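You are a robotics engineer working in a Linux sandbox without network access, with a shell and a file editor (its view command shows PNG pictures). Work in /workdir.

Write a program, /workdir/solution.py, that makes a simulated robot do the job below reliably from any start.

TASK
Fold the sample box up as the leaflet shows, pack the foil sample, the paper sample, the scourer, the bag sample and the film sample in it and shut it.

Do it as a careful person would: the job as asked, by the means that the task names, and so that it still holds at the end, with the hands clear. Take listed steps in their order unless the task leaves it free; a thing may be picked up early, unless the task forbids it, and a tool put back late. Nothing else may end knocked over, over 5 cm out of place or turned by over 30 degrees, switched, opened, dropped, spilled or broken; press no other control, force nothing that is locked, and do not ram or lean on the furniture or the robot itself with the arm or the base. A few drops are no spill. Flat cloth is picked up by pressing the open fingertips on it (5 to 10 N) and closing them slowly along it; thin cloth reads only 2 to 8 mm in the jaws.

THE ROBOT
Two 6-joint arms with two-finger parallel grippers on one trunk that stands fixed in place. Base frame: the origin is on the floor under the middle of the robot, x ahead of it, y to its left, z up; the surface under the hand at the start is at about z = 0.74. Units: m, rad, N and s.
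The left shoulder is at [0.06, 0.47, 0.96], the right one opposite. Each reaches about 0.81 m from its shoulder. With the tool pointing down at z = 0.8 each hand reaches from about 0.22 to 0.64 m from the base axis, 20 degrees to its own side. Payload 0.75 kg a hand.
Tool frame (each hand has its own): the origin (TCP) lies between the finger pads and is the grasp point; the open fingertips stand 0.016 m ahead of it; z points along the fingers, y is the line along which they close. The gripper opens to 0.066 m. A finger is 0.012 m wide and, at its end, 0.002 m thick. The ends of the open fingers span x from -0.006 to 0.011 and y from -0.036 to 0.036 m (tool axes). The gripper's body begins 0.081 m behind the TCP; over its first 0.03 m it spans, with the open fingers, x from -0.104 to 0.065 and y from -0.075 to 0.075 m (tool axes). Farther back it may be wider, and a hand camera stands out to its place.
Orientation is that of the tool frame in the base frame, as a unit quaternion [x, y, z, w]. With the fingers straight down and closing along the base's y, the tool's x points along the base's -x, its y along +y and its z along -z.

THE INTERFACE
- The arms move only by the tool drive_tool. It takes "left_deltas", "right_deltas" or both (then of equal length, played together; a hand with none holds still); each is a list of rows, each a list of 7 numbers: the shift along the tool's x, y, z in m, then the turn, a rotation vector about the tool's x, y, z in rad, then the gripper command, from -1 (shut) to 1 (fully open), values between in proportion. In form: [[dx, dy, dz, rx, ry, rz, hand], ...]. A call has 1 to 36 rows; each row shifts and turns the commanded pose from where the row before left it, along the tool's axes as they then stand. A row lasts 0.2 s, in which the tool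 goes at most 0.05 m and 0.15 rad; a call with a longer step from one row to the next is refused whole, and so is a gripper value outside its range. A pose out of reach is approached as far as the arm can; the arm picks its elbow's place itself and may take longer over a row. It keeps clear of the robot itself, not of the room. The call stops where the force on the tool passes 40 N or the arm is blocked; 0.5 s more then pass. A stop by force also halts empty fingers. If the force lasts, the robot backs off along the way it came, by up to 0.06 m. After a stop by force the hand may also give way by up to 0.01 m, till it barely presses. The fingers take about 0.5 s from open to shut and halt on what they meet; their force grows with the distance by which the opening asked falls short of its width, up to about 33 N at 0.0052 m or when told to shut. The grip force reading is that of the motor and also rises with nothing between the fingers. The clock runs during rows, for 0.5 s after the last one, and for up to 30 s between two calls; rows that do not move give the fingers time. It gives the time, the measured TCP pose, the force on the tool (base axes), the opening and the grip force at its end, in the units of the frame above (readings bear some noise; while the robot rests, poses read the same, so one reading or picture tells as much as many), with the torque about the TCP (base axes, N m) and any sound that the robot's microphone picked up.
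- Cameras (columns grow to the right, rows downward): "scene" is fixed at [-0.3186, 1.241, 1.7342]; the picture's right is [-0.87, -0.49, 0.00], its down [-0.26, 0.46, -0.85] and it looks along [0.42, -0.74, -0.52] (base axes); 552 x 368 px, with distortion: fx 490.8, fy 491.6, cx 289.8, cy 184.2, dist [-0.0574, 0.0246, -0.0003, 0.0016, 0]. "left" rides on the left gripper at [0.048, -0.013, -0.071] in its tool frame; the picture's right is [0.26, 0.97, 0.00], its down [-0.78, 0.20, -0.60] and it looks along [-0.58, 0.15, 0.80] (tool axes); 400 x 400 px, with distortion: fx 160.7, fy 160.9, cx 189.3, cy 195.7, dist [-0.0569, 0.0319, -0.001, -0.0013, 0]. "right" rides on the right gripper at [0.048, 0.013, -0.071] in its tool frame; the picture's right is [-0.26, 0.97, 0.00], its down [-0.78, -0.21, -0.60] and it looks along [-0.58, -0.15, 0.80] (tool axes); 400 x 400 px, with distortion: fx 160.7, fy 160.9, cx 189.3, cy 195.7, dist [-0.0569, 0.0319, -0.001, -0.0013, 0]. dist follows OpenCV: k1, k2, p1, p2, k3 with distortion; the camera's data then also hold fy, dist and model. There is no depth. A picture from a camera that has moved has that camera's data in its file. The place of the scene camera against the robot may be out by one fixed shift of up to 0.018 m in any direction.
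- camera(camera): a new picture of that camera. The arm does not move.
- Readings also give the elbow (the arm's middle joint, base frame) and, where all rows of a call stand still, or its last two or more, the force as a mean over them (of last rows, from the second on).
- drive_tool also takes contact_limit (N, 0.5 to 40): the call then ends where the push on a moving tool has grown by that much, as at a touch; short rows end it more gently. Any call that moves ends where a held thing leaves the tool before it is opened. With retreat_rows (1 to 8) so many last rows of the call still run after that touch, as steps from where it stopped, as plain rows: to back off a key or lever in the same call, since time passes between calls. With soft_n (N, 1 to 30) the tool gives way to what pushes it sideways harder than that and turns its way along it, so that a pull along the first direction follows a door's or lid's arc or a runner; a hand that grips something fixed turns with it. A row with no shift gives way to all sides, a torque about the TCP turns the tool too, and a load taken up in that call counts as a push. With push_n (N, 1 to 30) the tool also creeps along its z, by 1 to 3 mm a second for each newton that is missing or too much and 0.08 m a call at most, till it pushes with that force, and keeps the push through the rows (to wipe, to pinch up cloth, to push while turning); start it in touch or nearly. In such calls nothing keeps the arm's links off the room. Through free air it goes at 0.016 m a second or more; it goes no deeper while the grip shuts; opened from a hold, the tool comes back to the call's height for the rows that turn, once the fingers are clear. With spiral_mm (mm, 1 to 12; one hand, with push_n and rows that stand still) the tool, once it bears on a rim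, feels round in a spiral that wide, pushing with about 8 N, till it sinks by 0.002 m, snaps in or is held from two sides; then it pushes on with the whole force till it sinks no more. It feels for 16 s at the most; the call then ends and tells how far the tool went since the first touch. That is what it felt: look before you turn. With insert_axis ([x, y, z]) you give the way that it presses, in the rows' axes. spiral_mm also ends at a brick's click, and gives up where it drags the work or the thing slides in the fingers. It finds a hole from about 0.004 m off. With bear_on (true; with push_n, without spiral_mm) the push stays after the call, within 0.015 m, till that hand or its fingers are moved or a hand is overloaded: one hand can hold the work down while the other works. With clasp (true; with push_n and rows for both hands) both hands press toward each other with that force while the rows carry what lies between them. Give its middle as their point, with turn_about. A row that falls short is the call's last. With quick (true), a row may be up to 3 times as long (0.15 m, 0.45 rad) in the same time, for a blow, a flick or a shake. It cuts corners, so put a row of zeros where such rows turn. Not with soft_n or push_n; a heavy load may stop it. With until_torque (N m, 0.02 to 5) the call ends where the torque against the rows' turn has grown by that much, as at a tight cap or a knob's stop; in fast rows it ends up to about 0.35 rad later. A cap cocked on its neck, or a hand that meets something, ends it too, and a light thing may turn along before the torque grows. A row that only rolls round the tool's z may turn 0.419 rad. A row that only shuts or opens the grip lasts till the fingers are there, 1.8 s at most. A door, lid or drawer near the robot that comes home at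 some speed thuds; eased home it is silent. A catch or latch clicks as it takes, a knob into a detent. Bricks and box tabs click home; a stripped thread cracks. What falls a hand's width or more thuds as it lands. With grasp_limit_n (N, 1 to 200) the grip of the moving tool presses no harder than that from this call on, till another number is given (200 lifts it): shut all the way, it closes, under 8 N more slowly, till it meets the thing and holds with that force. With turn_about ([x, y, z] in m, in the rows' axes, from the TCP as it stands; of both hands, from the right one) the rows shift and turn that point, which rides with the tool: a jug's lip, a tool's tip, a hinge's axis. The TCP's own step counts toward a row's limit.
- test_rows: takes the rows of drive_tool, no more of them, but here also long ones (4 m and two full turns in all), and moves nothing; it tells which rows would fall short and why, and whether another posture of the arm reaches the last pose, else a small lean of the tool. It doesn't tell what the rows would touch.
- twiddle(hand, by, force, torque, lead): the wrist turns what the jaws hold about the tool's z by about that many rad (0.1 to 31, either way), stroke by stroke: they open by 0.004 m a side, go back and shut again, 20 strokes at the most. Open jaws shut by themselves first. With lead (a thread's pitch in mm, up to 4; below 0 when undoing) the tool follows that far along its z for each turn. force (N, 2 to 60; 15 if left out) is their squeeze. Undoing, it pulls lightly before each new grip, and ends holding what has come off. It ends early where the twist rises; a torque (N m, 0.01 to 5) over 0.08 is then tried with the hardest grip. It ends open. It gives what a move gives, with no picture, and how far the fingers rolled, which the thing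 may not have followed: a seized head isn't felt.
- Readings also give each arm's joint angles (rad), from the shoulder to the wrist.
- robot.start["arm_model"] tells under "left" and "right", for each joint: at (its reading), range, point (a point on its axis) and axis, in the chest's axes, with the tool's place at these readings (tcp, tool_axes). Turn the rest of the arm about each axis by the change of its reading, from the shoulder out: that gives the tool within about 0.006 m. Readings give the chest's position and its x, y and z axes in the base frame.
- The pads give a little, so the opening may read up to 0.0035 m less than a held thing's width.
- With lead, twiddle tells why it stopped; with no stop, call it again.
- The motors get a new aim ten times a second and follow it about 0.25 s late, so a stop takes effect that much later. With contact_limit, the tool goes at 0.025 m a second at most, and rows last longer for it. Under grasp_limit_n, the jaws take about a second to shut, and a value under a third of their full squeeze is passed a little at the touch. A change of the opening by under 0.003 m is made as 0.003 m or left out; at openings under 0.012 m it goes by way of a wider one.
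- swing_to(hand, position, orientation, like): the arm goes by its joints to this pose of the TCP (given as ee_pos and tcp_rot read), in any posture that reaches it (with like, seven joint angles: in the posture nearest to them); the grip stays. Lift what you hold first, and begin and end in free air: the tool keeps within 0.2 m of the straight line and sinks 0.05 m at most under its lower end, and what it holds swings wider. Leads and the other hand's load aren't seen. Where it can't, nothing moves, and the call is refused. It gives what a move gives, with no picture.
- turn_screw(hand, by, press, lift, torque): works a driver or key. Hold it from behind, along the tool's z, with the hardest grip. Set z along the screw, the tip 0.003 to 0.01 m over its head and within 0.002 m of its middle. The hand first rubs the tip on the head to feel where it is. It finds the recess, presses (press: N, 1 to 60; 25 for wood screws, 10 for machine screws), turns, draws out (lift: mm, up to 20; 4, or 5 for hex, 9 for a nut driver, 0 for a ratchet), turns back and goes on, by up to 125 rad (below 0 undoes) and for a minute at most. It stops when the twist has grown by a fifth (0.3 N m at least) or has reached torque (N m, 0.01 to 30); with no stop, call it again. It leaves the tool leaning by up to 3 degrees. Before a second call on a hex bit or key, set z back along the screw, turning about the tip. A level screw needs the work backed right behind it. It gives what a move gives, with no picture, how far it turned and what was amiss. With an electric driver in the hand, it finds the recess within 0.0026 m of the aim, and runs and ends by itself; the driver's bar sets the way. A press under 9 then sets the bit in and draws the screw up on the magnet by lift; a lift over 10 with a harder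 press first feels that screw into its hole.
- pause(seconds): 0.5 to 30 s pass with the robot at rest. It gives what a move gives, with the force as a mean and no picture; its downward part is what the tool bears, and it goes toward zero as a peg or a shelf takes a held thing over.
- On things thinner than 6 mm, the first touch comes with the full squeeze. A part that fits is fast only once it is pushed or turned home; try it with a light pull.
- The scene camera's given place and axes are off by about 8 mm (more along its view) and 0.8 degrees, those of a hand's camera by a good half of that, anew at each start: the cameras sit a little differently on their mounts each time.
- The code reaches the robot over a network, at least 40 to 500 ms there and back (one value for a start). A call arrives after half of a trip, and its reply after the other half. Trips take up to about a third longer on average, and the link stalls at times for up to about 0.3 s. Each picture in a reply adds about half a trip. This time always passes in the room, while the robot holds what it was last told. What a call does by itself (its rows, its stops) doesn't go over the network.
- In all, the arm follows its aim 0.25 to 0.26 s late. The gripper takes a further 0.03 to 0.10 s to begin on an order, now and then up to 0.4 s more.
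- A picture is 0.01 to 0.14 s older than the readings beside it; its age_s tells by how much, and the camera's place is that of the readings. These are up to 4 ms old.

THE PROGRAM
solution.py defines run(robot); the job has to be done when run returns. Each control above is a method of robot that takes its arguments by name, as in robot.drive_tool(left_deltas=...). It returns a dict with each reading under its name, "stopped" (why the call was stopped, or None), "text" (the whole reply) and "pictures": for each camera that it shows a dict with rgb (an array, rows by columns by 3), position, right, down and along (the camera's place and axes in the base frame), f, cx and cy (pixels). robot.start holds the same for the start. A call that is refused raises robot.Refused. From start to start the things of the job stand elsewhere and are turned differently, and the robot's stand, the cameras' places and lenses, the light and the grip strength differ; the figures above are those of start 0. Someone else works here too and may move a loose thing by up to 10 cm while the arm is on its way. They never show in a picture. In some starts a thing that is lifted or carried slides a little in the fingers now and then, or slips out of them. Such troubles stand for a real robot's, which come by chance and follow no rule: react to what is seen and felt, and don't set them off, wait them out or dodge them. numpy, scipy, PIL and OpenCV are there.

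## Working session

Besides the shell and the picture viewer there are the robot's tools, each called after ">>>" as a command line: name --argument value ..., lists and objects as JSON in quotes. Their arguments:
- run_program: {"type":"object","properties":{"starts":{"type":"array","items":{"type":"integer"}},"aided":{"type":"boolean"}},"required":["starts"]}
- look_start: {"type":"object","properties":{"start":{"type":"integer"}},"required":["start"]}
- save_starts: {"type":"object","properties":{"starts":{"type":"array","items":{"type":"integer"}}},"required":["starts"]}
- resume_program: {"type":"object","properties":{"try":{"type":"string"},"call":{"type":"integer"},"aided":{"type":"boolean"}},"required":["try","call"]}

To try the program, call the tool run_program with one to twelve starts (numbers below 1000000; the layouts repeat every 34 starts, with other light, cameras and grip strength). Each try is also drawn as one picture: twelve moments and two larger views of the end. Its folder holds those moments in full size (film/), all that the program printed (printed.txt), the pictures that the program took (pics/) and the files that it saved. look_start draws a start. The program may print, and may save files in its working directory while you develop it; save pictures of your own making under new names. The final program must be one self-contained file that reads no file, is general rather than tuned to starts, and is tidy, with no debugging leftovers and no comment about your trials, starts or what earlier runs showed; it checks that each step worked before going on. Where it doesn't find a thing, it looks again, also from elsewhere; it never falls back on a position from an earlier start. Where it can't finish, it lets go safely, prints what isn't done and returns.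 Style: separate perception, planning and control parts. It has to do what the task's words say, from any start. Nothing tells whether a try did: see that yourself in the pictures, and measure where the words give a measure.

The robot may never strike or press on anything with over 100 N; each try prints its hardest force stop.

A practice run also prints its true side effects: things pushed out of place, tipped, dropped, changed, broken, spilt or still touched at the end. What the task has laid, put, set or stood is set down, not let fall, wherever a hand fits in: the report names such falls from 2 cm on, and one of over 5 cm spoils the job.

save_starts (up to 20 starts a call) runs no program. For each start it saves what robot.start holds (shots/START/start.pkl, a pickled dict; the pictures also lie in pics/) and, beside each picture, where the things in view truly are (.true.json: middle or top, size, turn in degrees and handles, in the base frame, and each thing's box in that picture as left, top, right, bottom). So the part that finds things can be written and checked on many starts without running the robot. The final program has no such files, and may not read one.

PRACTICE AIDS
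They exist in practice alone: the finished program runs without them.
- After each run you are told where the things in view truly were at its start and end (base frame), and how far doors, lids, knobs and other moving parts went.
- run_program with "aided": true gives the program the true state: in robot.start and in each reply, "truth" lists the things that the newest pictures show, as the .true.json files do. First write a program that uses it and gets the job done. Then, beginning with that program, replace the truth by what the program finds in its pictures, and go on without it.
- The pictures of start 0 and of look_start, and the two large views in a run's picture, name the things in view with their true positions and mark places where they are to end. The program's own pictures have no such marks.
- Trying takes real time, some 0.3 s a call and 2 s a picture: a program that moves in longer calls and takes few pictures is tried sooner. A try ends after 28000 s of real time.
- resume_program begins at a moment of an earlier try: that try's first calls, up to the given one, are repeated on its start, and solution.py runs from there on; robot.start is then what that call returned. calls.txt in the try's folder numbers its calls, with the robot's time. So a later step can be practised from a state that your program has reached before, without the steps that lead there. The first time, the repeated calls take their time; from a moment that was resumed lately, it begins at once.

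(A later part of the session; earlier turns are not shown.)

```bash
cd /workdir && sed -n '/^def exp/,$p' runs/060_start8/solution.py; cat runs/060_start8/out.txt | tail -32; sed -n '/^def exp/,$p' runs/059_start8/solution.py
```

```text
def expm(w): return cv2.Rodrigues(np.asarray(w,float))[0]
def logm(R): return Rot.from_matrix(R).as_rotvec()
def frame(R=None,p=(0,0,0)):
    T=np.eye(4); T[:3,3]=p
    if R is not None: T[:3,:3]=R
    return T
def inv(T): return frame(T[:3,:3].T,-T[:3,:3].T@T[:3,3])
def apply(T,P): return np.asarray(P)@T[:3,:3].T+T[:3,3]
DOWN=np.diag([-1.,1,-1])
SIGN={'left':-1,'right':1}
SHOULDER={'left':np.array([0.06,0.47,0.96]),'right':np.array([0.06,-0.47,0.96])}
UPPER=np.array([0.05955,0,0.3]); FORE=0.3; HAND=0.1998
LIM=np.array([[-3.054,3.054],[-1.815,1.2217],[0.035,3.106],[-3.054,3.054],[-1.8326,2.199],[-3.054,3.054]])
def _ry(a): c,s=np.cos(a),np.sin(a); return np.array([[c,0,s],[0,1,0],[-s,0,c]])
def _rz(a): c,s=np.cos(a),np.sin(a); return np.array([[c,-s,0],[s,c,0],[0,0,1.]])
def chain(h,q):
    s=SIGN[h]; R1=_rz(s*q[0]); p0=SHOULDER[h]
    p1=p0+R1@_ry(q[1])@UPPER; R3=R1@_ry(q[1]+q[2]); p2=p1+FORE*R3[:,2]
    R4=R3@_rz(s*q[3]); R=R4@_ry(q[4])@_rz(s*q[5])
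    axes=np.array([s*R1[:,2],R1[:,1],R1[:,1],s*R3[:,2],R4[:,1],s*R[:,2]])
    return frame(R,p2+HAND*R[:,2]),np.array([p0,p0,p1,p2,p2,p2]),axes
def fk(h,q): return chain(h,q)[0]
def jac(h,q):
    T,P,A=chain(h,q); return np.vstack([np.cross(A,T[:3,3]-P).T,A.T])
def ik(h,T,near=None):
    s=SIGN[h]; w=T[:3,3]-HAND*T[:3,2]-SHOULDER[h]; d=np.linalg.norm(w); u=np.linalg.norm(UPPER)
    if d>u+FORE-1e-4: return None
    az=np.arctan2(w[1],w[0]); off=np.arctan2(UPPER[0],UPPER[2])
    bend=np.arccos(np.clip((d*d-u*u-FORE**2)/(2*u*FORE),-1,1))
    a1=np.arctan2(np.hypot(w[0],w[1]),w[2])-np.arctan2(FORE*np.sin(bend),u+FORE*np.cos(bend))
    M=(_rz(az)@_ry(a1+bend)).T@T[:3,:3]
    sols=[]
    for k in (1,-1):
        q=np.array([s*az,a1-off,bend+off,s*np.arctan2(k*M[1,2],k*M[0,2]),k*np.arccos(np.clip(M[2,2],-1,1)),s*np.arctan2(k*M[2,1],-k*M[2,0])])
        sols.append(q)
    if near is None: return sols[0]
    return min(sols,key=lambda q:np.abs(q-near).max())
def margin(q): return -1 if q is None else min((q-LIM[:,0]).min(),(LIM[:,1]-q).min())
def pose(r,h): return frame(Rot.from_quat(r[h+'_tcp_rot']).as_matrix(),r[h+'_ee_pos'])
def joints(r,h): return np.delete(np.array(r[h+'_joint angles']),2)
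def rows_to(T0,T1,g,n):
    R=T0[:3,:3]; w=logm(R.T@T1[:3,:3])/n; d=(T1[:3,3]-T0[:3,3])/n; out=[]
    for i in range(n):
        out.append([float(v) for v in np.r_[R.T@d,w,g]]); R=R@expm(w)
    return out
def nrows(T0,T1,step=0.04,turn=0.13):
    return int(max(1,np.ceil(np.linalg.norm(T1[:3,3]-T0[:3,3])/step),np.ceil(np.linalg.norm(logm(T0[:3,:3].T@T1[:3,:3]))/turn)))
def cam_frame(c):
    R=np.array([c['right'],c['down'],c['along']],float).T; U,_,V=np.linalg.svd(R); return frame(U@V,c['position'])
def project(c,q):
    z=np.maximum(q[...,2],1e-3); x=np.clip(q[...,0]/z,-2,2);y=np.clip(q[...,1]/z,-2,2)
    k1,k2,p1,p2,k3=c['dist']; r2=x*x+y*y; s=1+k1*r2+k2*r2*r2+k3*r2**3
    return np.stack([c['f']*(x*s+2*p1*x*y+p2*(r2+2*x*x))+c['cx'],c['fy']*(y*s+p1*(r2+2*y*y)+2*p2*x*y)+c['cy']],-1)
CAL8={'left':np.r_[np.radians([0.8,-0.1,0,-3.5,1.6,-4.9,.1,0,0]),.0055,-.0031,-.003,np.radians([.4,-.1,-.2]),.0047,-.0059,-.0014],
 'right':np.r_[np.radians([1.2,0,-.6,-4,-2.3,-3.4,.7,0,0]),.0027,-.0001,.0023,np.radians([-.4,.3,.1]),-.0104,.0017,-.0002]}
def mount(h):
    s=-SIGN[h]; return cam_frame(dict(right=[.2563*s,.9666,0],down=[-.7763,.2052*s,-.596],along=[-.576,.1528*s,.803],position=[.0477,-.0126*s,-.0712]))
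def aim(az,lean,spin=0,side=0):
    """fingers point toward azimuth az, leaning lean deg from straight down; spin about the fingers"""
    return rot('z',az)@rot('x',side)@rot('y',-lean)@DOWN@rot('z',spin)
KP=np.array([200,245,245,60,85,15.])
def grav(h,q):
    T,P,A=chain(h,q)
    pts=[(0.5*(P[1]+P[2]),0.8,1),(0.5*(P[2]+P[3]),0.9,2),(P[3]+0.07*T[:3,2],0.8,4)]
    return np.array([sum(np.cross(p-P[j],[0,0,-9.8*m])@A[j] for p,m,k in pts if k>=j or k==4) for j in range(6)])
def lead(h,q,z,F=np.zeros(3)):
    G=grav(h,q); tau=jac(h,q)[:3].T@F
    bias=np.array([0,-5.5-2.4*G[1],-4.7,-20*G[3],-1.2-12*G[4],0]); fr=np.array([2.8,7.5+1.6*abs(G[1]-tau[1]),7.5,2.8,4.4,2.8])
    if F.any(): fr*=0.6
    return (bias+z*fr)/1000+tau/KP
def interp(T0,T1,t): return frame(T0[:3,:3]@expm(t*logm(T0[:3,:3].T@T1[:3,:3])),T0[:3,3]*(1-t)+T1[:3,3]*t)
class H:
    def __init__(s,robot,cal=CAL8):
        s.robot=robot; s.r=robot.start; s.cal=cal; s.cmd={h:pose(s.r,h) for h in SIGN}; s.g={h:1 if s.r[h+'_finger_gap']>0.06 else -1 for h in SIGN}; s.log=[]; s.T={}; s.note(s.r); s.out=open('out.txt','w'); s.goal={h:s.true(h) for h in SIGN}
        s.z={h:np.zeros(6) for h in SIGN}; s.qd={h:s.q(h) for h in SIGN}; s.F={h:np.zeros(3) for h in SIGN}; s.trim={h:np.zeros(6) for h in SIGN}; s.n0=0
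    def restore(s,run,n):
        L=pickle.load(open('/workdir/runs/%s/log.pkl'%run,'rb')); e=[e for e in L if e[4]==n][0]
        s.cmd,s.g,s.goal,s.z,s.qd,s.F,s.trim,T=e[3]; s.T={**T,**s.T}; s.n0=n; s.r=[x for x in L if x[4]<=n and 'time' in x[2]][-1][2]
    def p(s,*a): print(*a,file=s.out,flush=True)
    def note(s,r):
        for t in r.get('truth',[]): s.T[t['name'].replace('sample box ','')]=t
        s.fresh=[t['name'].replace('sample box ','') for t in r.get('truth',[])]
    def base(s,h):
        x=s.cal[h]; S=frame(p=SHOULDER[h]); return S@frame(expm(x[12:15]),x[15:18])@inv(S)
    def q(s,h): return joints(s.r,h)
    def true(s,h): return s.base(h)@fk(h,s.q(h)+s.cal[h][:6])
    def motor(s,h,T,near):
        q=ik(h,inv(s.base(h))@T,near)
        if q is None or margin(q-s.cal[h][:6])<0.01: raise Exception('unreachable %s %s %s'%(h,T[:3,3],q))
        return q-s.cal[h][:6]
    def call(s,name,**k):
        import copy
        r=getattr(s.robot,name)(**k); s.note(r)
        if 'time' in r: s.r=r
        s.log.append((name,k,r,copy.deepcopy((s.cmd,s.g,s.goal,s.z,s.qd,s.F,s.trim,s.T)),s.n0+len(s.log)+1)); return r
    def cam(s,*hs):
        for h in hs: s.call('camera',camera=h)
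    def swing(s,h,T,like=None):
        q=s.motor(h,T,like); C=fk(h,q); s.z[h]=np.sign(q-s.q(h)); s.cmd[h]=C; s.goal[h]=T; s.qd[h]=q; s.F[h]=np.zeros(3); s.trim[h]=np.zeros(6)
        r=s.call('swing_to',hand=h,position=C[:3,3].tolist(),orientation=Rot.from_matrix(C[:3,:3]).as_quat().tolist(),like=np.insert(q,2,0).tolist())
        if r['stopped']: raise Exception(r['stopped'])
    def move(s,left=None,right=None,gl=None,gr=None,fl=None,fr=None,step=0.028,turn=0.1,wait=0,**kw):
        W={h:(w if isinstance(w,list) else [w]) for h,w in (('left',left),('right',right)) if w is not None}
        for h,g,f in (('left',gl,fl),('right',gr,fr)):
            if g is not None: s.g[h]=g
            if f is not None: s.F[h]=np.array(f,float)
            if (g is not None or f is not None) and h not in W: W[h]=[s.goal[h]]
        path={h:[] for h in W}
        for i in range(max(len(w) for w in W.values())):
            C={h:W[h][min(i,len(W[h])-1)] for h in W}; n=max(nrows(s.goal[h],C[h],step,turn) for h in W)
            for h in W: path[h]+=[interp(s.goal[h],C[h],(k+1)/n) for k in range(n)]; s.goal[h]=C[h]
        cs={h:[] for h in W}
        for h in W:
            for k,T in enumerate(path[h]):
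                q=s.motor(h,T,s.qd[h]); s.z[h]=np.clip(s.z[h]+(q-s.qd[h])/0.0015,-1,1)
                for qq in ([s.qd[h],q] if k==0 else [q]):
                    cs[h].append(fk(h,qq+lead(h,qq,s.z[h],s.F[h])+s.trim[h]))
                s.qd[h]=q
        rows={h:[] for h in W}
        for k in range(len(cs[list(W)[0]])):
            n=max(nrows(s.cmd[h],cs[h][k],0.048,0.145) for h in W)
            for h in W: rows[h]+=rows_to(s.cmd[h],cs[h][k],s.g[h],n); s.cmd[h]=cs[h][k]
        for h in W: rows[h]+=[[0]*6+[s.g[h]]]*wait
        N=len(rows[list(W)[0]])
        for i in range(0,N,36):
            r=s.call('drive_tool',**{h+'_deltas':rows[h][i:i+36] for h in W},**kw)
            if r['stopped'] or 'out of reach' in r['text']:
                s.p('STOP',r['stopped'],[l for l in r['text'].split('\n') if 'reach' in l])
                for h in W: s.cmd[h]=pose(r,h); s.qd[h]=s.q(h); s.goal[h]=s.true(h)
                if 'force' in (r['stopped'] or ''): raise Exception('force')
                break
        return r
    def settle(s,*hs,tol=0.0012,n=3):
        for i in range(n):
            bad=[h for h in hs if np.linalg.norm((s.true(h)-s.goal[h])[:3,3])>tol]
            if not bad: break
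            for h in bad: s.trim[h]+=0.8*(s.qd[h]-s.q(h)); s.qd[h]=s.q(h)
            s.move(**{h:s.goal[h] for h in bad})
    def box(s):
        b=s.T['sample box']; return frame(rot('z',(b['yaw']+360)%360-180),[*b['centre'][:2],TABLE])
    def show(s,tag,B,hands=SIGN,parts=(),y=0):
        t=''; f=lambda v,d=0:'('+' '.join('%.*f'%(d,x) for x in v)+')'
        for h in hands:
            T=s.true(h); t+=' %s tip%s err%s F%s g%.0f'%(h[0],f(apply(inv(B)@T,[0.0,y,0.016])*1000),f(B[:3,:3].T@(T-s.goal[h])[:3,3]*1000),f(B[:3,:3].T@s.r[h+'_ft_force']),s.r[h+'_finger_gap']*1000)
        b=s.T['sample box']; ab=lambda n:''.join(w[0] for w in n.split())+('d' if n=='lid' else '')
        s.p('#%d %s t%.0f'%(s.n0+len(s.log),tag,s.r['time']),t,'box',f(apply(inv(B),b['centre'])*1000),b['yaw'],b['tilt'],' '.join('%s=%.0f%s'%(ab(n),s.T[n]['now'],'' if n in s.fresh else '?') for n in parts if n in s.T),*[l for l in s.r['text'].split('\n') if 'sound' in l or 'heard' in l])
def run(robot):
    s=H(robot)
    try: exp(s)
    except Exception as e:
        if type(robot).__name__=='Mock': raise
        s.p('EXC',e); s.cam('scene','left','right')
    finally: pickle.dump(s.log,open('log.pkl','wb'))
def tip(B,p,R,y=0,x=0.0):
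    R=B[:3,:3]@R; return frame(R,apply(B,np.array(p)/1000)-R@[x,y,0.016])
def straddle(B,out,p,phi,beta,gap,flip,ref='in'):
    """p=(outward,along,z) mm of the inner ('in') or outer finger's lowest tip corner; phi raises the outer finger; beta leans about the closing axis"""
    L=B@frame(rot('z',out)); y=np.array([flip,0,0.]); z=np.array([0,0,-1.]); R0=np.array([np.cross(y,z),y,z]).T
    R=rot('y',-phi)@rot('x',beta)@R0
    xc=0.0085 if R[2,0]<-0.02 else (-0.0005 if R[2,0]>0.02 else 0.004)
    return tip(L,p,R,(-1 if ref=='in' else 1)*flip*(gap+1)/2000,xc)
def G(gap): return float(np.clip(gap/33-1,-1,1))

def path(s,h,items,F=None,wait=0,**kw):
    """items: (pose,gap mm) one per row"""
    if F is not None: s.F[h]=np.array(F,float)
    rows=[]
    for k,(T,gap) in enumerate(items):
        q=s.motor(h,T,s.qd[h]); s.z[h]=np.clip(s.z[h]+(q-s.qd[h])/0.0015,-1,1)
        C=fk(h,q+lead(h,q,s.z[h],s.F[h])+s.trim[h]); s.qd[h]=q; s.goal[h]=T; s.g[h]=G(gap)
        rows+=rows_to(s.cmd[h],C,s.g[h],nrows(s.cmd[h],C,0.048,0.145)); s.cmd[h]=C
    rows+=[[0]*6+[s.g[h]]]*wait
    for i in range(0,len(rows),36):
        r=s.call('drive_tool',**{h+'_deltas':rows[i:i+36]},**kw)
        if r['stopped'] or 'out of reach' in r['text']:
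            s.p('STOP',r['stopped'],[l for l in r['text'].split('\n') if 'reach' in l]); s.cmd[h]=pose(r,h); s.qd[h]=s.q(h); s.goal[h]=s.true(h)
            if 'force' in (r['stopped'] or ''): raise Exception('force')
            break
    return r
H.path=path

def land(s,h,P,zs,gap=66):
    for i,z in enumerate(zs):
        s.move(**{h:P(z)},step=0.025 if i==0 else 0.006)
        if i<len(zs)-1: s.trim[h]+=0.8*(s.qd[h]-s.q(h)); s.qd[h]=s.q(h)
def hold(s,h,p,az,lean,spin=0,F=14,swing=False,gap=60):
    B=s.box(); R=aim(az,lean,spin); P=lambda z: tip(B,[p[0],p[1],z],R,0,0.0085 if R[2,0]<0 else -0.0005)
    s.g[h]=G(gap)
    if swing: s.swing(h,P(110))
    else: s.move(**{h:P(110)})
    s.move(**{h:P(3)},step=0.025); s.path(h,[(P(3),gap)],[0,0,-F]); return P
def unhold(s,h,z=0.09):
    T=s.true(h); s.path(h,[(s.goal[h],(s.g[h]+1)*33)],[0,0,0]); s.move(**{h:frame(p=[0,0,z])@s.goal[h]})
def rep(s,B,t,h,*parts):
    b=s.T['sample box']; s.p('#%d'%(s.n0+len(s.log)),t,'F',np.round(s.r[h+'_ft_force']),'g%.1f/%.0f'%(s.r[h+'_finger_gap']*1000,s.r[h+'_grasp_force']),[s.T[p]['now'] if p in s.fresh else None for p in parts],np.round(apply(inv(B),b['centre'])*1000),b['yaw'],b['tilt'],*[l for l in s.r['text'].split('\n') if 'sound' in l or 'heard' in l])
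def spheres(T,gap,h=None,q=None):
    L=[]
    for k in (1,-1):
        y=gap/2
        L+=[(4,k*(y+2),11,5.5),(4,k*(y+4),0,8),(3,k*(y+7),-14,12),(3,k*(y+10),-30,17)]+[(x,k*(y+12),z,17) for x in (-10,14) for z in (-48,-66)]
    L+=[(x,y,-88,16) for x in (-12,12) for y in np.linspace(-62,62,7)]
    L+=[(55,0,-82,24),(33,0,-90,20),(-70,0,-108,28),(-95,0,-120,30),(-45,0,-100,22),(-12,0,-125,36),(-12,0,-160,36),(0,0,-200,40)]
    L=np.array(L)/1000; P=apply(T,L[:,:3]); r=L[:,3]
    if q is not None:
        J=chain(h,q)[1]; P=np.vstack([P]+[J[3]+(J[2]-J[3])*t for t in np.linspace(.1,1,8)]); r=np.r_[r,[0.036]*8]
    return P,r
def apart(s):
    (P,r),(Q,t)=[spheres(s.true(h),s.r[h+'_finger_gap']*1000,h,s.q(h)) for h in SIGN]
    return (np.linalg.norm(P[:,None]-Q,axis=2)-r[:,None]-t).min()*1000
def rep(s,B,t,h,*parts):
    b=s.T['sample box']; s.p('#%d'%(s.n0+len(s.log)),t,'F',np.round(s.r[h+'_ft_force']),'g%.1f/%.0f'%(s.r[h+'_finger_gap']*1000,s.r[h+'_grasp_force']),[s.T[p]['now'] if p in s.fresh else None for p in parts],np.round(apply(inv(B),b['centre'])*1000),b['yaw'],b['tilt'],'ap%.0f'%apart(s),'tip',np.round(apply(inv(B)@s.true(h),[0.004,0,.016])*1000),*[l for l in s.r['text'].split('\n') if 'sound' in l or 'heard' in l])
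PARK={'left':frame(aim(-30,10,0),[0.36,0.33,0.98]),'right':frame(aim(30,10,0),[0.36,-0.33,0.98])}
def park(s,h): s.swing(h,PARK[h])
def state(s,t,*parts,h=None):
    b=s.T['sample box']; ab=lambda n:''.join(w[0] for w in n.split())+('d' if n=='lid' else '')
    x=''
    if h: x=' %s(%.0f %.0f %.0f) g%.0f F(%.0f %.0f %.0f) ap%.0f'%(h[0],*apply(inv(s.box())@s.true(h),[.004,0,.016])*1000,s.r[h+'_finger_gap']*1000,*s.r[h+'_ft_force'],apart(s))
    s.p('#%d %s t%.0f'%(s.n0+len(s.log),t,s.r['time']),'[%.0f %.0f %.0f %.0f/%.0f]'%(b['centre'][0]*1000,b['centre'][1]*1000,b['centre'][2]*1000-740,b['yaw']%360-180,b['tilt']),' '.join('%s=%.0f%s'%(ab(n),s.T[n]['now'],'' if n in s.fresh else '?') for n in parts if n in s.T)+x,*[l for l in s.r['text'].split('\n') if 'sound' in l or 'heard' in l])
def drag(s,x,y,yaw,pl=(0,60),pr=(0,-210),F=10):
    B=s.box(); G_=frame(rot('z',yaw),[x,y,TABLE]); p={'left':pl,'right':pr}
    P=lambda h,B,z: tip(B,[*p[h],z],DOWN,0,.004)
    for h in SIGN: s.g[h]=1; s.swing(h,P(h,B,90))
    s.move(left=P('left',B,3),right=P('right',B,3)); s.move(fl=[0,0,-F],fr=[0,0,-F])
    off={h:(s.true(h)-P(h,B,3))[:3,3]*[1,1,0] for h in SIGN}; W={h:frame(p=off[h])@P(h,G_,3) for h in SIGN}
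    s.move(**W,step=0.012,turn=0.04); state(s,'drag')
    if type(s.robot).__name__=='Mock': s.T['sample box'].update(centre=[x,y,.741],yaw=yaw-180)
    for i in range(2):
        e={h:(W[h]-s.true(h))[:3,3]*[1,1,0] for h in SIGN}
        if max(np.linalg.norm(v) for v in e.values())<0.004: break
        s.move(**{h:frame(p=np.clip(e[h],-.01,.01))@s.goal[h] for h in SIGN},step=0.008); state(s,'drag')
    for h in SIGN: s.goal[h]=s.true(h); s.qd[h]=s.q(h)
    s.move(fl=[0,0,0],fr=[0,0,0]); s.move(**{h:frame(p=[0,0,.09])@s.goal[h] for h in SIGN}); state(s,'drag')
< truncated lines 233-782 >
....g[h]=G(44)
    if swing: s.swing(h,O(24,46,95)[0])
    else: s.move(**{h:O(24,46,95)[0]})
    land(s,h,lambda z:O(24,46,z)[0],(50,z)); r('down')
    s.path(h,[O(*p) for p in ((12,46),(0,46),(-12,44),(-23,38),(-33,28),(-40,16),(-42,4))]); r('90')
    fix(s,h,.6); s.path(h,[O(*p) for p in ((-42,-4),(-41,-10))]); r('110')
    s.trim[h]*=0; s.path(h,[O(*p) for p in ((-42,10),(-42,30),(-42,55),(-20,58),(0,58),(14,58))]); r('back')
    s.path(h,[A(*p,z,56) for p in ((-33,42),(-34,28),(-38,15),(-40,2))]); r('90')
    fix(s,h,.6); s.path(h,[A(*p) for p in ((-39,-9),(-36,-19),(-34,-27))]); r('130')
    fix(s,h,.6); s.path(h,[A(u,v,z,g) for u,v,g in ((-30,-32,56),(-27,-34,44),(-24,-35,32),(-20,-35,22))],wait=4,grasp_limit_n=12); r('crimp'); s.cam('scene')
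    s.trim[h]*=0; s.path(h,[A(u,v,zz,g) for u,v,zz,g in ((-28,-32,z,50),(-38,-20,z,66),(-44,0,z,66),(-42,18,z,66),(-42,24,45,66),(-42,24,75,66),(-42,24,100,66))]); r('off')

def lift(s,h,out,hinge,w,along,flip,parts,lim=8,press=20,clear=3,top=30,swing=True,phi0=-2.8,rise=0):
    B=s.box(); a=67-clear-w; s.trim[h]*=0
    def P(z,phi,gap=64): return straddle(B,out,[hinge-a,along,z],phi,0,gap,flip)
    s.g[h]=1
    if swing: s.swing(h,P(100,phi0,66))
    land(s,h,lambda z:P(z,phi0,66),(20,3))
    s.path(h,[(P(3,phi0,66),66)],[0,0,-press]); g=50
    s.path(h,[(P(3,phi0),g)],wait=3,grasp_limit_n=lim*.65); log=['%.1f'%(s.r[h+'_finger_gap']*1000)]
    for ps in ((-1,1,3,5,7.5,10,12.5,15),np.arange(18,min(top,30)+.1,3),np.arange(33,top+.1,3)):
        if not len(ps): continue
        s.path(h,[(P(3+2*np.sin(np.radians(max(p,0))),p),g) for p in ps],np.array([0,0,-press]),grasp_limit_n=lim)
        log.append('%g: g%.1f/%.0f %s F%.0f'%(ps[-1],s.r[h+'_finger_gap']*1000,s.r[h+'_grasp_force'],'/'.join('%.0f'%s.T[n]['now'] for n in parts),np.linalg.norm(s.r[h+'_ft_force'])))
        if s.r[h+'_finger_gap']<0.052: break
    top=ps[-1] if len(ps) else top
    s.path(h,[(P(6,top),g),(P(10,top),g),(P(14,top),66),(P(20,top),66),(P(30,top),66)],[0,0,0]); s.move(**{h:P(70,0)}); state(s,' | '.join(log),*parts)
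def other(h): return 'left' if h=='right' else 'right'
def sweep(s,h,out,hinge,w,along,beta,flip,parts,phi=-5,phi1=None,pre=5,end=(-36,17),swing=False,n=3):
    B=s.box(); th=np.radians(s.T[parts[0]]['now']); s.trim[h]*=0; s.g[h]=1; k=w/55.4; H0=s.true(other(h)); phi1=phi if phi1 is None else phi1
    def Q(u,z,phi=phi): return straddle(B,out,[hinge+u,along,z],phi,beta,66,flip,'out')
    def r(t):
        D=s.true(other(h))@inv(H0); e=apply(D,B[:3,3])-B[:3,3]; d=(s.true(other(h))-H0)[:3,3]
        state(s,t+' hold(%.0f %.0f)'%(d[0]*1000,d[1]*1000),*parts,h=h)
    z0=max(w*np.sin(th)-13,1.5)
    if swing: s.swing(h,Q(w+8,80))
    else: s.move(**{h:Q(w+8,70)})
    land(s,h,lambda z:Q(w+8,z),(22,z0)); r('down')
    u0=w*np.cos(th)-pre+(w*np.sin(th)-z0)*np.tan(np.radians(phi))
    s.move(**{h:[Q(u0,z0)]},step=0.008); r('in')
    s.move(**{h:[Q(w*np.cos(t)-pre+13*np.sin(np.radians(phi)),max(z0,min(w*np.sin(t)-13,30*k))) for t in np.radians([25,35,45,60]) if t>th]},step=0.008); r('60')
    fix(s,h,0.6); s.move(**{h:[Q(0,34*k,(phi+phi1)/2),Q(-20*k,38*k,phi1),Q(-31*k,30*k,phi1)]},step=0.015); r('140')
    for i in range(n): fix(s,h); s.move(**{h:Q(end[0]*k,end[1]*k,phi1)},step=0.01); r('end')
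    s.trim[h]*=0; s.move(**{h:[Q(-22*k,42*k,phi1),Q(8,44*k,phi1),Q(14,85,phi1)]},step=0.025); r('off')
def sweep(s,h,out,hinge,w,along,beta,flip,parts,phi=-5,pre=5,goal=144,swing=False,n=4):
    B=s.box(); th=np.radians(s.T[parts[0]]['now']); s.trim[h]*=0; s.g[h]=1; k=w/55.4; L=B@frame(rot('z',out))
    def Q(u,z,phi=phi): return straddle(B,out,[hinge+u,along,z],phi,beta,66,flip,'out')
    def angle():
        T=s.true(h); p=apply(inv(L)@T,[0.004,np.sign(T[:3,1]@L[:3,0])*.0335,.016])*1000; u,z=p[0]-hinge,p[2]-1.5
        return np.degrees(np.arctan2(z,u)+np.arcsin(2.5/np.hypot(u,z)))
    r=lambda t: state(s,t+' a%.0f'%angle(),*parts,h=h)
    z0=max(w*np.sin(th)-13,2)
    if swing: s.swing(h,Q(w+8,80))
    else: s.move(**{h:Q(w+8,70)})
    land(s,h,lambda z:Q(w+8,z),(25,z0))
    s.move(**{h:[Q(w*np.cos(th)-pre,z0)]+[Q(w*np.cos(t)-pre,max(z0,min(w*np.sin(t)-13,30*k))) for t in np.radians([25,35,45,60]) if t>th]},step=0.008); r('60')
    fix(s,h,0.6); s.move(**{h:[Q(0,32*k),Q(-20*k,37*k),Q(-33*k,30*k)]},step=0.015); r('140')
    for i in range(n):
        if angle()>goal-2.5: break
        fix(s,h); t=np.radians(goal-3); s.move(**{h:Q(44*k*np.cos(t),44*k*np.sin(t)+1.5)},step=0.01); r('end')
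    s.trim[h]*=0; s.move(**{h:[Q(-22*k,42*k),Q(8,44*k),Q(14,85)]},step=0.025); r('off')
def roll(s,h='left',X=10,start=True):
    P=['front wall','wall top','inner wall','left side','right side','left front ear','right front ear']
    B=s.box(); r=lambda t: state(s,t,*P,h=h)
    Q=lambda y,z,phi=-40,g=66: (straddle(B,90,[y,X,z],phi,0,g,1,'out'),g)
    f=np.radians(s.T['front wall']['now']); s.trim[h]*=0; s.g[h]=1
    W=lambda a,r=45: (89+r*np.cos(a)+2*np.sin(a),max(2,1.5+r*np.sin(a)-2*np.cos(a)))
    y0=89+58*np.cos(f)+12; z0=max(2,W(f)[1]-4)
    s.move(left=[Q(y0+25,110)[0],Q(y0+25,40)[0]]); land(s,h,lambda z:Q(y0,z)[0],(z0+10,z0)); r('down')
    s.move(left=[Q(W(f)[0]+3,z0)[0]]+[Q(*W(a))[0] for a in np.radians([20,32,45,58,70]) if a>f],step=0.008); r('70')
    fix(s,h,.8); s.move(left=[Q(*W(np.radians(80)))[0],Q(*W(np.radians(86)))[0]],step=0.006); r('86')
    fix(s,h,.6); s.move(left=[Q(93,45)[0]],step=0.006); r('88'); s.cam('scene')
    s.path(h,[Q(93,45,p,g) for p,g in ((-35,60),(-30,56),(-24,53),(-18,53),(-12,53))]); r('A1')
    fix(s,h,.6); s.path(h,[Q(93,z,p,g) for z,p,g in ((44,-6,53),(42,0,53),(36,0,53),(30,0,50))]); r('A2')
    fix(s,h,.6); s.path(h,[Q(92,z,0,g) for z,g in ((26,44),(24,38),(22,32),(20,26))],wait=2,grasp_limit_n=20); r('A3')
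    s.path(h,[(Q(91,18,0,12)[0],0)],wait=5,grasp_limit_n=33); r('pinch'); s.p([l for l in s.r['text'].split('\n') if not l.startswith(('left','right','chest'))])
    s.path(h,[(s.goal[h],40)],wait=3); r('open'); s.cam('scene')
def lift(s,h,out,hinge,w,along,flip,parts,lim=8,press=22,clear=3,top=30,swing=True,phi0=-2.8,a=None):
    B=s.box(); a=67-clear-w if a is None else a; s.trim[h]*=0; g0=a+w+clear-1; g=a+w-14
    def P(z,phi,gap=a+w): return straddle(B,out,[hinge-a,along,z],phi,0,gap,flip)
    s.g[h]=G(g0)
    if swing: s.swing(h,P(100,phi0,g0))
    land(s,h,lambda z:P(z,phi0,g0),(20,9,3))
    s.path(h,[(P(3,phi0,g0),g0)],[0,0,-press])
    ya=lambda: apply(inv(s.box()@frame(rot('z',out)))@s.true(h),[0.004,-flip*(s.r[h+'_finger_gap']+.002)/2,.016])[0]*1000-hinge
    log=['A%.1f'%ya()]
    s.path(h,[(P(3,phi0),g)],wait=4,grasp_limit_n=lim*.65)
    for i in range(2):
        if s.r[h+'_grasp_force']<2.5: s.path(h,[(P(3,phi0),g)],wait=2)
    log+=['g%.1f/%.0f A%.1f'%(s.r[h+'_finger_gap']*1000,s.r[h+'_grasp_force'],ya())]
    for ps in ((-1,1,3,5,7.5,10,12.5,15),np.arange(18,min(top,30)+.1,3),np.arange(33,top+.1,3)):
        if not len(ps): continue
        s.path(h,[(P(3+2*np.sin(np.radians(max(p,0))),p),g) for p in ps],np.array([0,0,-press]),grasp_limit_n=lim); last=ps[-1]
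        log.append('%g: g%.1f/%.0f A%.1f %s F%.0f'%(ps[-1],s.r[h+'_finger_gap']*1000,s.r[h+'_grasp_force'],ya(),'/'.join('%.0f'%s.T[n]['now'] for n in parts),np.linalg.norm(s.r[h+'_ft_force'])))
        if s.r[h+'_finger_gap']*1000<g+2: break
    s.path(h,[(P(6,last),g),(P(10,last),g),(P(14,last),66),(P(20,last),66),(P(30,last),66)],[0,0,0]); s.move(**{h:P(60,0)}); state(s,' | '.join(log),*parts)
FP=['front wall','wall top','inner wall']
def sweep_iw(s,h='left',X=0,pre=5):
    B=s.box(); th=np.radians(sum(s.T[p]['now'] for p in FP)); s.trim[h]*=0; s.g[h]=1; w=52.7
    def Q(u,z,phi=-5): return straddle(B,90,[151+u,X,z],phi,0,66,1,'out')
    r=lambda t: state(s,t,*FP,h=h)
    z0=max(w*np.sin(th)-13,2)
    s.move(**{h:Q(w+8,70)})
    land(s,h,lambda z:Q(w+8,z),(25,z0))
    s.move(**{h:[Q(w*np.cos(th)-pre,z0)]+[Q(w*np.cos(t)-pre,max(z0,w*np.sin(t)-13)) for t in np.radians([25,35,45]) if t>th]},step=0.008); r('45')
    s.move(**{h:[Q(18,25,3)]},step=0.008); r('70')
    s.move(**{h:[Q(2,25,10)]},step=0.008); r('90')
    fix(s,h,0.5); s.move(**{h:[Q(-12,24,14)]},step=0.008); r('105')
    s.move(**{h:[Q(-22,24,8),Q(-31,20,2)]},step=0.01); r('140')
    for i in range(2): fix(s,h); s.move(**{h:Q(-35,15,0)},step=0.01); r('end')
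    s.trim[h]*=0; s.move(**{h:[Q(-22,38),Q(8,42),Q(14,75)]},step=0.025); r('off')
def sweep_iw(s,h='left',X=0,pre=10):
    B=s.box(); th=np.radians(sum(s.T[p]['now'] for p in FP)); s.trim[h]*=0; s.g[h]=1; w=52.7
    def Q(u,z,phi=-5): return straddle(B,90,[151+u,X,z],phi,0,66,1,'out')
    r=lambda t: state(s,t,*FP,h=h)
    z0=max(w*np.sin(th)-11,2)
    s.move(**{h:Q(w+8,70)})
    land(s,h,lambda z:Q(w+8,z),(25,z0))
    A=lambda t: Q(w*np.cos(np.radians(t))-pre,max(z0,w*np.sin(np.radians(t))-9))
    s.move(**{h:[Q(w*np.cos(th)-pre+2,z0)]+[A(t) for t in (25,35,45) if t>np.degrees(th)]},step=0.008); r('45')
    s.move(**{h:[A(55),A(65)]},step=0.008); r('65')
    s.move(**{h:[Q(-2,38,5)]},step=0.008); r('80')
    s.move(**{h:[Q(-14,35,14)]},step=0.008); r('100')
    s.move(**{h:[Q(-24,28,14)]},step=0.008); r('120')
    s.move(**{h:[Q(-32,20,4)]},step=0.01); r('140')
    for i in range(2): fix(s,h); s.move(**{h:Q(-35,15,0)},step=0.01); r('end')
    s.trim[h]*=0; s.move(**{h:[Q(-22,38),Q(8,42),Q(14,75)]},step=0.025); r('off')
RP=FP+['left side','right side','left front ear','right front ear']
def mid(B,y,X,z,phi,flip=1): return straddle(B,90,[y,X,z],phi,0,-1,flip)
def hoist(s,h='left',X=0,top=58):
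    B=s.box(); s.trim[h]*=0; r=lambda t: state(s,t,*FP,h=h)
    def Q(f,e,d=30):
        f,ee=np.radians(f),np.radians(e); return mid(B,89+62*np.cos(f)+d*np.cos(ee),X,1.5+62*np.sin(f)+d*np.sin(ee),e-90)
    s.g[h]=G(40); s.move(**{h:Q(0,85,70)}); s.move(**{h:Q(0,85,36)}); fix(s,h); s.path(h,[(Q(0,85),0)],wait=5,grasp_limit_n=12); r('grip')
    s.move(**{h:[Q(f,85+f*.4) for f in np.linspace(0,top,6)[1:]]},step=0.015); r('up')
    s.path(h,[(Q(top*.5,100),0),(Q(top*.5,100),66)],wait=2); r('off')
def roll(s,h='left',X=0):
    B=s.box(); r=lambda t: state(s,t,*RP,h=h)
    Q=lambda y,z,phi=-40,g=66: (straddle(B,90,[y,X,z],phi,0,g,1,'out'),g)
    f=np.radians(s.T['front wall']['now']); s.trim[h]*=0; s.g[h]=1
    def W(a,pre=4):
        a=np.radians(a); E=np.array([89+62*np.cos(a)+2*np.sin(a),1.5+62*np.sin(a)-2*np.cos(a)])-17*np.array([np.sin(np.radians(40)),np.cos(np.radians(40))])
        F=np.array([89+45*np.cos(a)+2*np.sin(a),1.5+45*np.sin(a)-2*np.cos(a)]); p=E if a<np.radians(50) else F
        return p[0]-pre,max(p[1],2)
    f=np.degrees(f); y0,z0=W(f,-14)
    s.move(left=[Q(y0+12,90,-20)[0],Q(y0+5,z0+14)[0],Q(y0,z0)[0]]); fix(s,h); r('down')
    s.move(left=[Q(*W(a))[0] for a in (f,35,48,60,72) if a>=f],step=0.008); r('70')
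    fix(s,h,.8); s.move(left=[Q(*W(80,0))[0],Q(*W(85,0))[0]],step=0.006); r('85')
    fix(s,h,.6); s.move(left=[Q(92.5,45)[0]],step=0.006); r('88'); s.cam('scene')
    s.path(h,[Q(92.5,45,p,g) for p,g in ((-40,56),(-40,50),(-35,47),(-30,45),(-24,44),(-18,43),(-12,42))]); r('A1')
    fix(s,h,.6); s.path(h,[Q(92.5,z,p,g) for z,p,g in ((45,-6,41),(44,0,40),(38,0,38),(32,0,35))]); r('A2'); s.cam('scene')
    fix(s,h,.6); s.path(h,[Q(92,z,0,g) for z,g in ((28,31),(25,27),(22,22))],wait=2,grasp_limit_n=20); r('A3'); s.cam('scene')
    s.path(h,[(Q(91,20,0,12)[0],0)],wait=5,grasp_limit_n=33); r('pinch'); s.p([l for l in s.r['text'].split('\n') if not l.startswith(('left','right','chest'))])
    s.path(h,[(s.goal[h],30)],wait=3); r('open'); s.cam('scene')
def twist(s,h,sx,sy,part,side,rad=41,z=39,top=160,swing=True):
    B=s.box(); s.trim[h]*=0; r=lambda t: state(s,t,part,side,h=h)
    a0=s.T[part]['now']; t0=np.radians(s.T[side]['now'])
    def Q(a,z,flip,u=0):
        D=lambda a: np.array([-sx*np.sin(np.radians(a)),sy*np.cos(np.radians(a)),0]); d=D(a); x=flip*D(max(a,-15)); zz=np.array([0,0,-1.]); R=np.array([x,np.cross(zz,x),zz]).T
        return tip(B,np.array([sx*(109+u),sy*85.6,z])+rad*d,R,0,0.004)
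    def worst(flip):
        qs=[ik(h,inv(s.base(h))@Q(a,z,flip)) for a in np.arange(a0,top,10)]
        if any(q is None for q in qs): return -1
        q6=np.unwrap([q[5] for q in qs]); return 3.054-np.abs(q6-s.cal[h][5]).max()
    flip=1 if worst(1)>0.1 else -1; s.p('flip',flip,round(worst(1),2),round(worst(-1),2))
    u=z*np.cos(t0); s.g[h]=G(40)
    if swing: s.swing(h,Q(a0,90,flip,u))
    else: s.move(**{h:Q(a0,90,flip,u)})
    land(s,h,lambda zz:Q(a0,zz,flip,u),(62,z)); r('down')
    s.path(h,[(Q(a0,z,flip,u),0)],wait=4,grasp_limit_n=30); r('grip')
    for a1,a2 in ((a0,30),(30,90),(90,135),(135,top)):
        s.move(**{h:[Q(a,z,flip) for a in np.linspace(a1,a2,int((a2-a1)/7.5)+2)[1:]]},turn=0.14); r('%d'%a2)
        fix(s,h,0.5)
    s.move(**{h:[Q(a,z,flip) for a in np.linspace(top,90,10)[1:]]},turn=0.14); r('back')
    s.trim[h]*=0; s.path(h,[(Q(90,z,flip),30)],wait=2); s.move(**{h:Q(90,90,flip)}); r('off')
def twist(s,h,sx,sy,part,side,rad=42,z=38,top=160,lean=12,swing=True):
    B=s.box(); s.trim[h]*=0; r=lambda t: state(s,t,part,side,h=h)
    a0=s.T[part]['now']; t0=np.radians(s.T[side]['now'])
    D=lambda a: np.array([-sx*np.sin(np.radians(a)),sy*np.cos(np.radians(a)),0])
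    def Q(a,z,flip,u=0,a1=-15):
        d=D(max(a,a1)); c,n=np.cos(np.radians(lean)),np.sin(np.radians(lean)); zz=np.array([0,0,-c])+n*d; x=flip*(c*d+[0,0,n]); R=np.array([x,np.cross(zz,x),zz]).T
        return tip(B,np.array([sx*(109+u),sy*85.6,z])+rad*D(a),R,0,0.004)
    def worst(flip):
        qs=[ik(h,inv(s.base(h))@Q(a,z,flip)) for a in np.linspace(a0,top,20)]
        if any(q is None for q in qs): return -1
        q6=np.unwrap([q[5] for q in qs]); return 3.054-np.abs(q6-s.cal[h][5]).max()
    flip=1 if worst(1)>0.1 else -1; s.p('flip',flip,round(worst(1),2),round(worst(-1),2))
    u=z*np.cos(t0); s.g[h]=G(40)
    if swing: s.swing(h,Q(a0,90,flip,u))
    else: s.move(**{h:Q(a0,90,flip,u)})
    land(s,h,lambda zz:Q(a0,zz,flip,u),(62,z))
    s.path(h,[(Q(a0,z,flip,u),0)],wait=3,grasp_limit_n=30); r('grip')
    for a1,a2 in ((a0,120),(120,top)):
        s.move(**{h:[Q(a,z,flip) for a in np.linspace(a1,a2,int((a2-a1)/7.5)+2)[1:]]},turn=0.14); r('%d'%a2)
        fix(s,h,0.5)
    s.move(**{h:[Q(a,z,flip) for a in np.linspace(top,90,10)[1:]]},turn=0.14)
    s.trim[h]*=0; s.path(h,[(Q(90,z,flip),30)],wait=2); s.move(**{h:Q(90,90,flip)}); r('off')
def exp(s):
    s.cam('scene'); P=['left side','left front ear']
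    drag(s,0.335,0.025,0,pl=(20,60),pr=(20,-210)); park(s,'right')
    for i in range(3):
        lift(s,'left',0,109,55.4,62,1,P,top=39,swing=i==0)
        if s.T[P[0]]['now']>12: break
    hold(s,'right',(-30,-45),90,26,swing=True,F=20,gap=50)
    sweep(s,'left',0,109,55.4,55,-20,1,P,goal=163); s.cam('scene')
    twist(s,'left',1,1,P[1],P[0])
    unhold(s,'right'); park(s,'right')
    hold(s,'left',(-30,45),-90,26,swing=True,F=14,gap=50)
    twist(s,'right',1,-1,'left back ear',P[0])
    unhold(s,'left'); park(s,'left'); s.cam('scene'); state(s,'done',*P,'left back ear')
```

```bash
cd /workdir && sed -n '/^def exp(s)/,$p' runs/060_start8/solution.py; tail -24 runs/060_start8/out.txt | cut -c1-230
```

```text
def exp(s):
    s.restore('059_start8',63); s.cam('scene'); P=['right side','right front ear']
    drag(s,0.42,0.03,-3,pl=(-20,30),pr=(0,-210)); park(s,'right')
    for i in range(3):
        lift(s,'left',180,109,55.4,-55,-1,P,top=36,swing=i==0)
        if s.T[P[0]]['now']>12: break
    hold(s,'right',(55,-35),85,30,swing=True,F=20,gap=44)
    sweep(s,'left',180,109,55.4,-50,10,-1,P,goal=163); s.cam('scene')
    twist(s,'left',-1,1,P[1],P[0])
    unhold(s,'right'); park(s,'right')
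    hold(s,'left',(50,45),-85,28,swing=True,F=14,gap=40)
    twist(s,'right',-1,-1,'right back ear',P[0])
    unhold(s,'left'); park(s,'right'); s.cam('scene'); state(s,'done',*P,'right back ear','left side','left front ear')
    for i in range(2):
        lift(s,'left',90,151,52.7,0,1,FP,top=45,swing=i==0,a=3,lim=9)
        if s.T[FP[2]]['now']>11: break
    s.move(left=frame(p=[0,0.06,0.03])@s.goal['left'])
    hold(s,'right',(0,-55),90,28,spin=180,swing=True,F=20,gap=4)
    state(s,'held',*FP)
    sweep_iw(s); hoist(s); roll(s)
#145 A-3.1 | g52.4/5 A-2.1 | 15: g52.1/7 A-2.6 -0/5/12 F21 | 30: g51.6/7 A-3.4 -0/8/25 F25 | 45: g50.5/8 A-1.8 -0/8/40 F30 t261 [415 33 2 -1/0] fw=0 wt=-0 iw=16
#149 held t268 [416 34 1 -1/0] fw=0 wt=-0 iw=16
#153 45 t275 [416 34 1 -2/0] fw=1 wt=8 iw=31 l(-0 155 27) g66 F(-4 9 -8) ap115
#154 65 t277 [416 34 1 -2/0] fw=3 wt=13 iw=43 l(1 142 39) g66 F(-10 15 4) ap103
#155 80 t279 [416 34 1 -2/0] fw=2 wt=13 iw=68 l(3 124 34) g66 F(-13 16 5) ap66
#156 100 t280 [416 34 1 -2/0] fw=-0 wt=12 iw=89 l(2 111 27) g66 F(-14 19 4) ap38
#157 120 t282 [416 34 1 -2/0] fw=-0 wt=10 iw=110 l(3 101 22) g66 F(-14 18 7) ap28
#158 140 t283 [416 34 1 -2/0] fw=-0 wt=10 iw=134 l(3 90 19) g66 F(15 -13 -4) ap33
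#159 end t284 [416 34 1 -2/0] fw=-0 wt=10 iw=148 l(3 86 15) g66 F(17 -13 -5) ap36
#160 end t285 [416 34 1 -2/0] fw=-0 wt=9 iw=151 l(0 82 16) g66 F(14 -7 -4) ap34
#161 off t288 [416 34 1 -2/0] fw=0 wt=1 iw=81 l(-3 131 76) g66 F(-2 1 -8) ap104
#164 grip t292 [416 34 1 -2/0] fw=0 wt=0 iw=79 l(-1 154 29) g4 F(3 -1 5) ap115
#165 up t294 [416 33 4 -2/2] fw=47 wt=1 iw=61 l(-1 119 79) g2 F(-16 20 -1) ap48
#166 off t297 [416 33 1 -2/0] fw=20 wt=1 iw=73 l(-2 139 60) g66 F(16 -14 -6) ap78
#167 down t300 [416 33 1 -2/0] fw=20 wt=1 iw=73 ls=88? rs=85 lfe=81 rfe=82 l(1 127 29) g66 F(-11 7 7) ap136
#168 70 t303 [416 33 1 -2/0] fw=64 wt=1 iw=73 ls=88? rs=84 lfe=85 rfe=85 l(-1 82 59) g66 F(-1 6 -9) ap85
#169 85 t305 [416 33 2 -2/0] fw=82 wt=1 iw=73 ls=88? rs=83 lfe=88 rfe=88 l(-1 69 64) g66 F(-11 12 0) ap72
#170 88 t306 [416 33 1 -2/0] fw=88 wt=1 iw=73 ls=88? rs=83 lfe=89 rfe=89 l(-1 65 67) g66 F(-12 10 0) ap67
#172 A1 t309 [416 33 1 -2/0] fw=90 wt=2 iw=94 ls=88? rs=83 lfe=90 rfe=90 l(0 67 55) g42 F(-14 15 2) ap58
#173 A2 t310 [416 33 1 -2/0] fw=90 wt=7 iw=118 ls=88? rs=83 lfe=90 rfe=90 l(1 70 42) g35 F(-4 5 12) ap29
#175 A3 t313 [416 33 1 -2/0] fw=90 wt=14 iw=120 ls=88? rs=84 lfe=90 rfe=90 l(1 73 36) g31 F(3 -5 22) ap31
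#177 pinch t316 [416 33 1 -2/0] fw=90 wt=24 iw=124 ls=88? rs=86 lfe=90 rfe=90 l(2 77 35) g21 F(3 -7 8) ap34
['time: 315.5']
#178 open t317 [416 33 1 -2/0] fw=90 wt=17 iw=125 ls=88? rs=86 lfe=90 rfe=90 l(2 77 35) g30 F(1 -2 4) ap34
```

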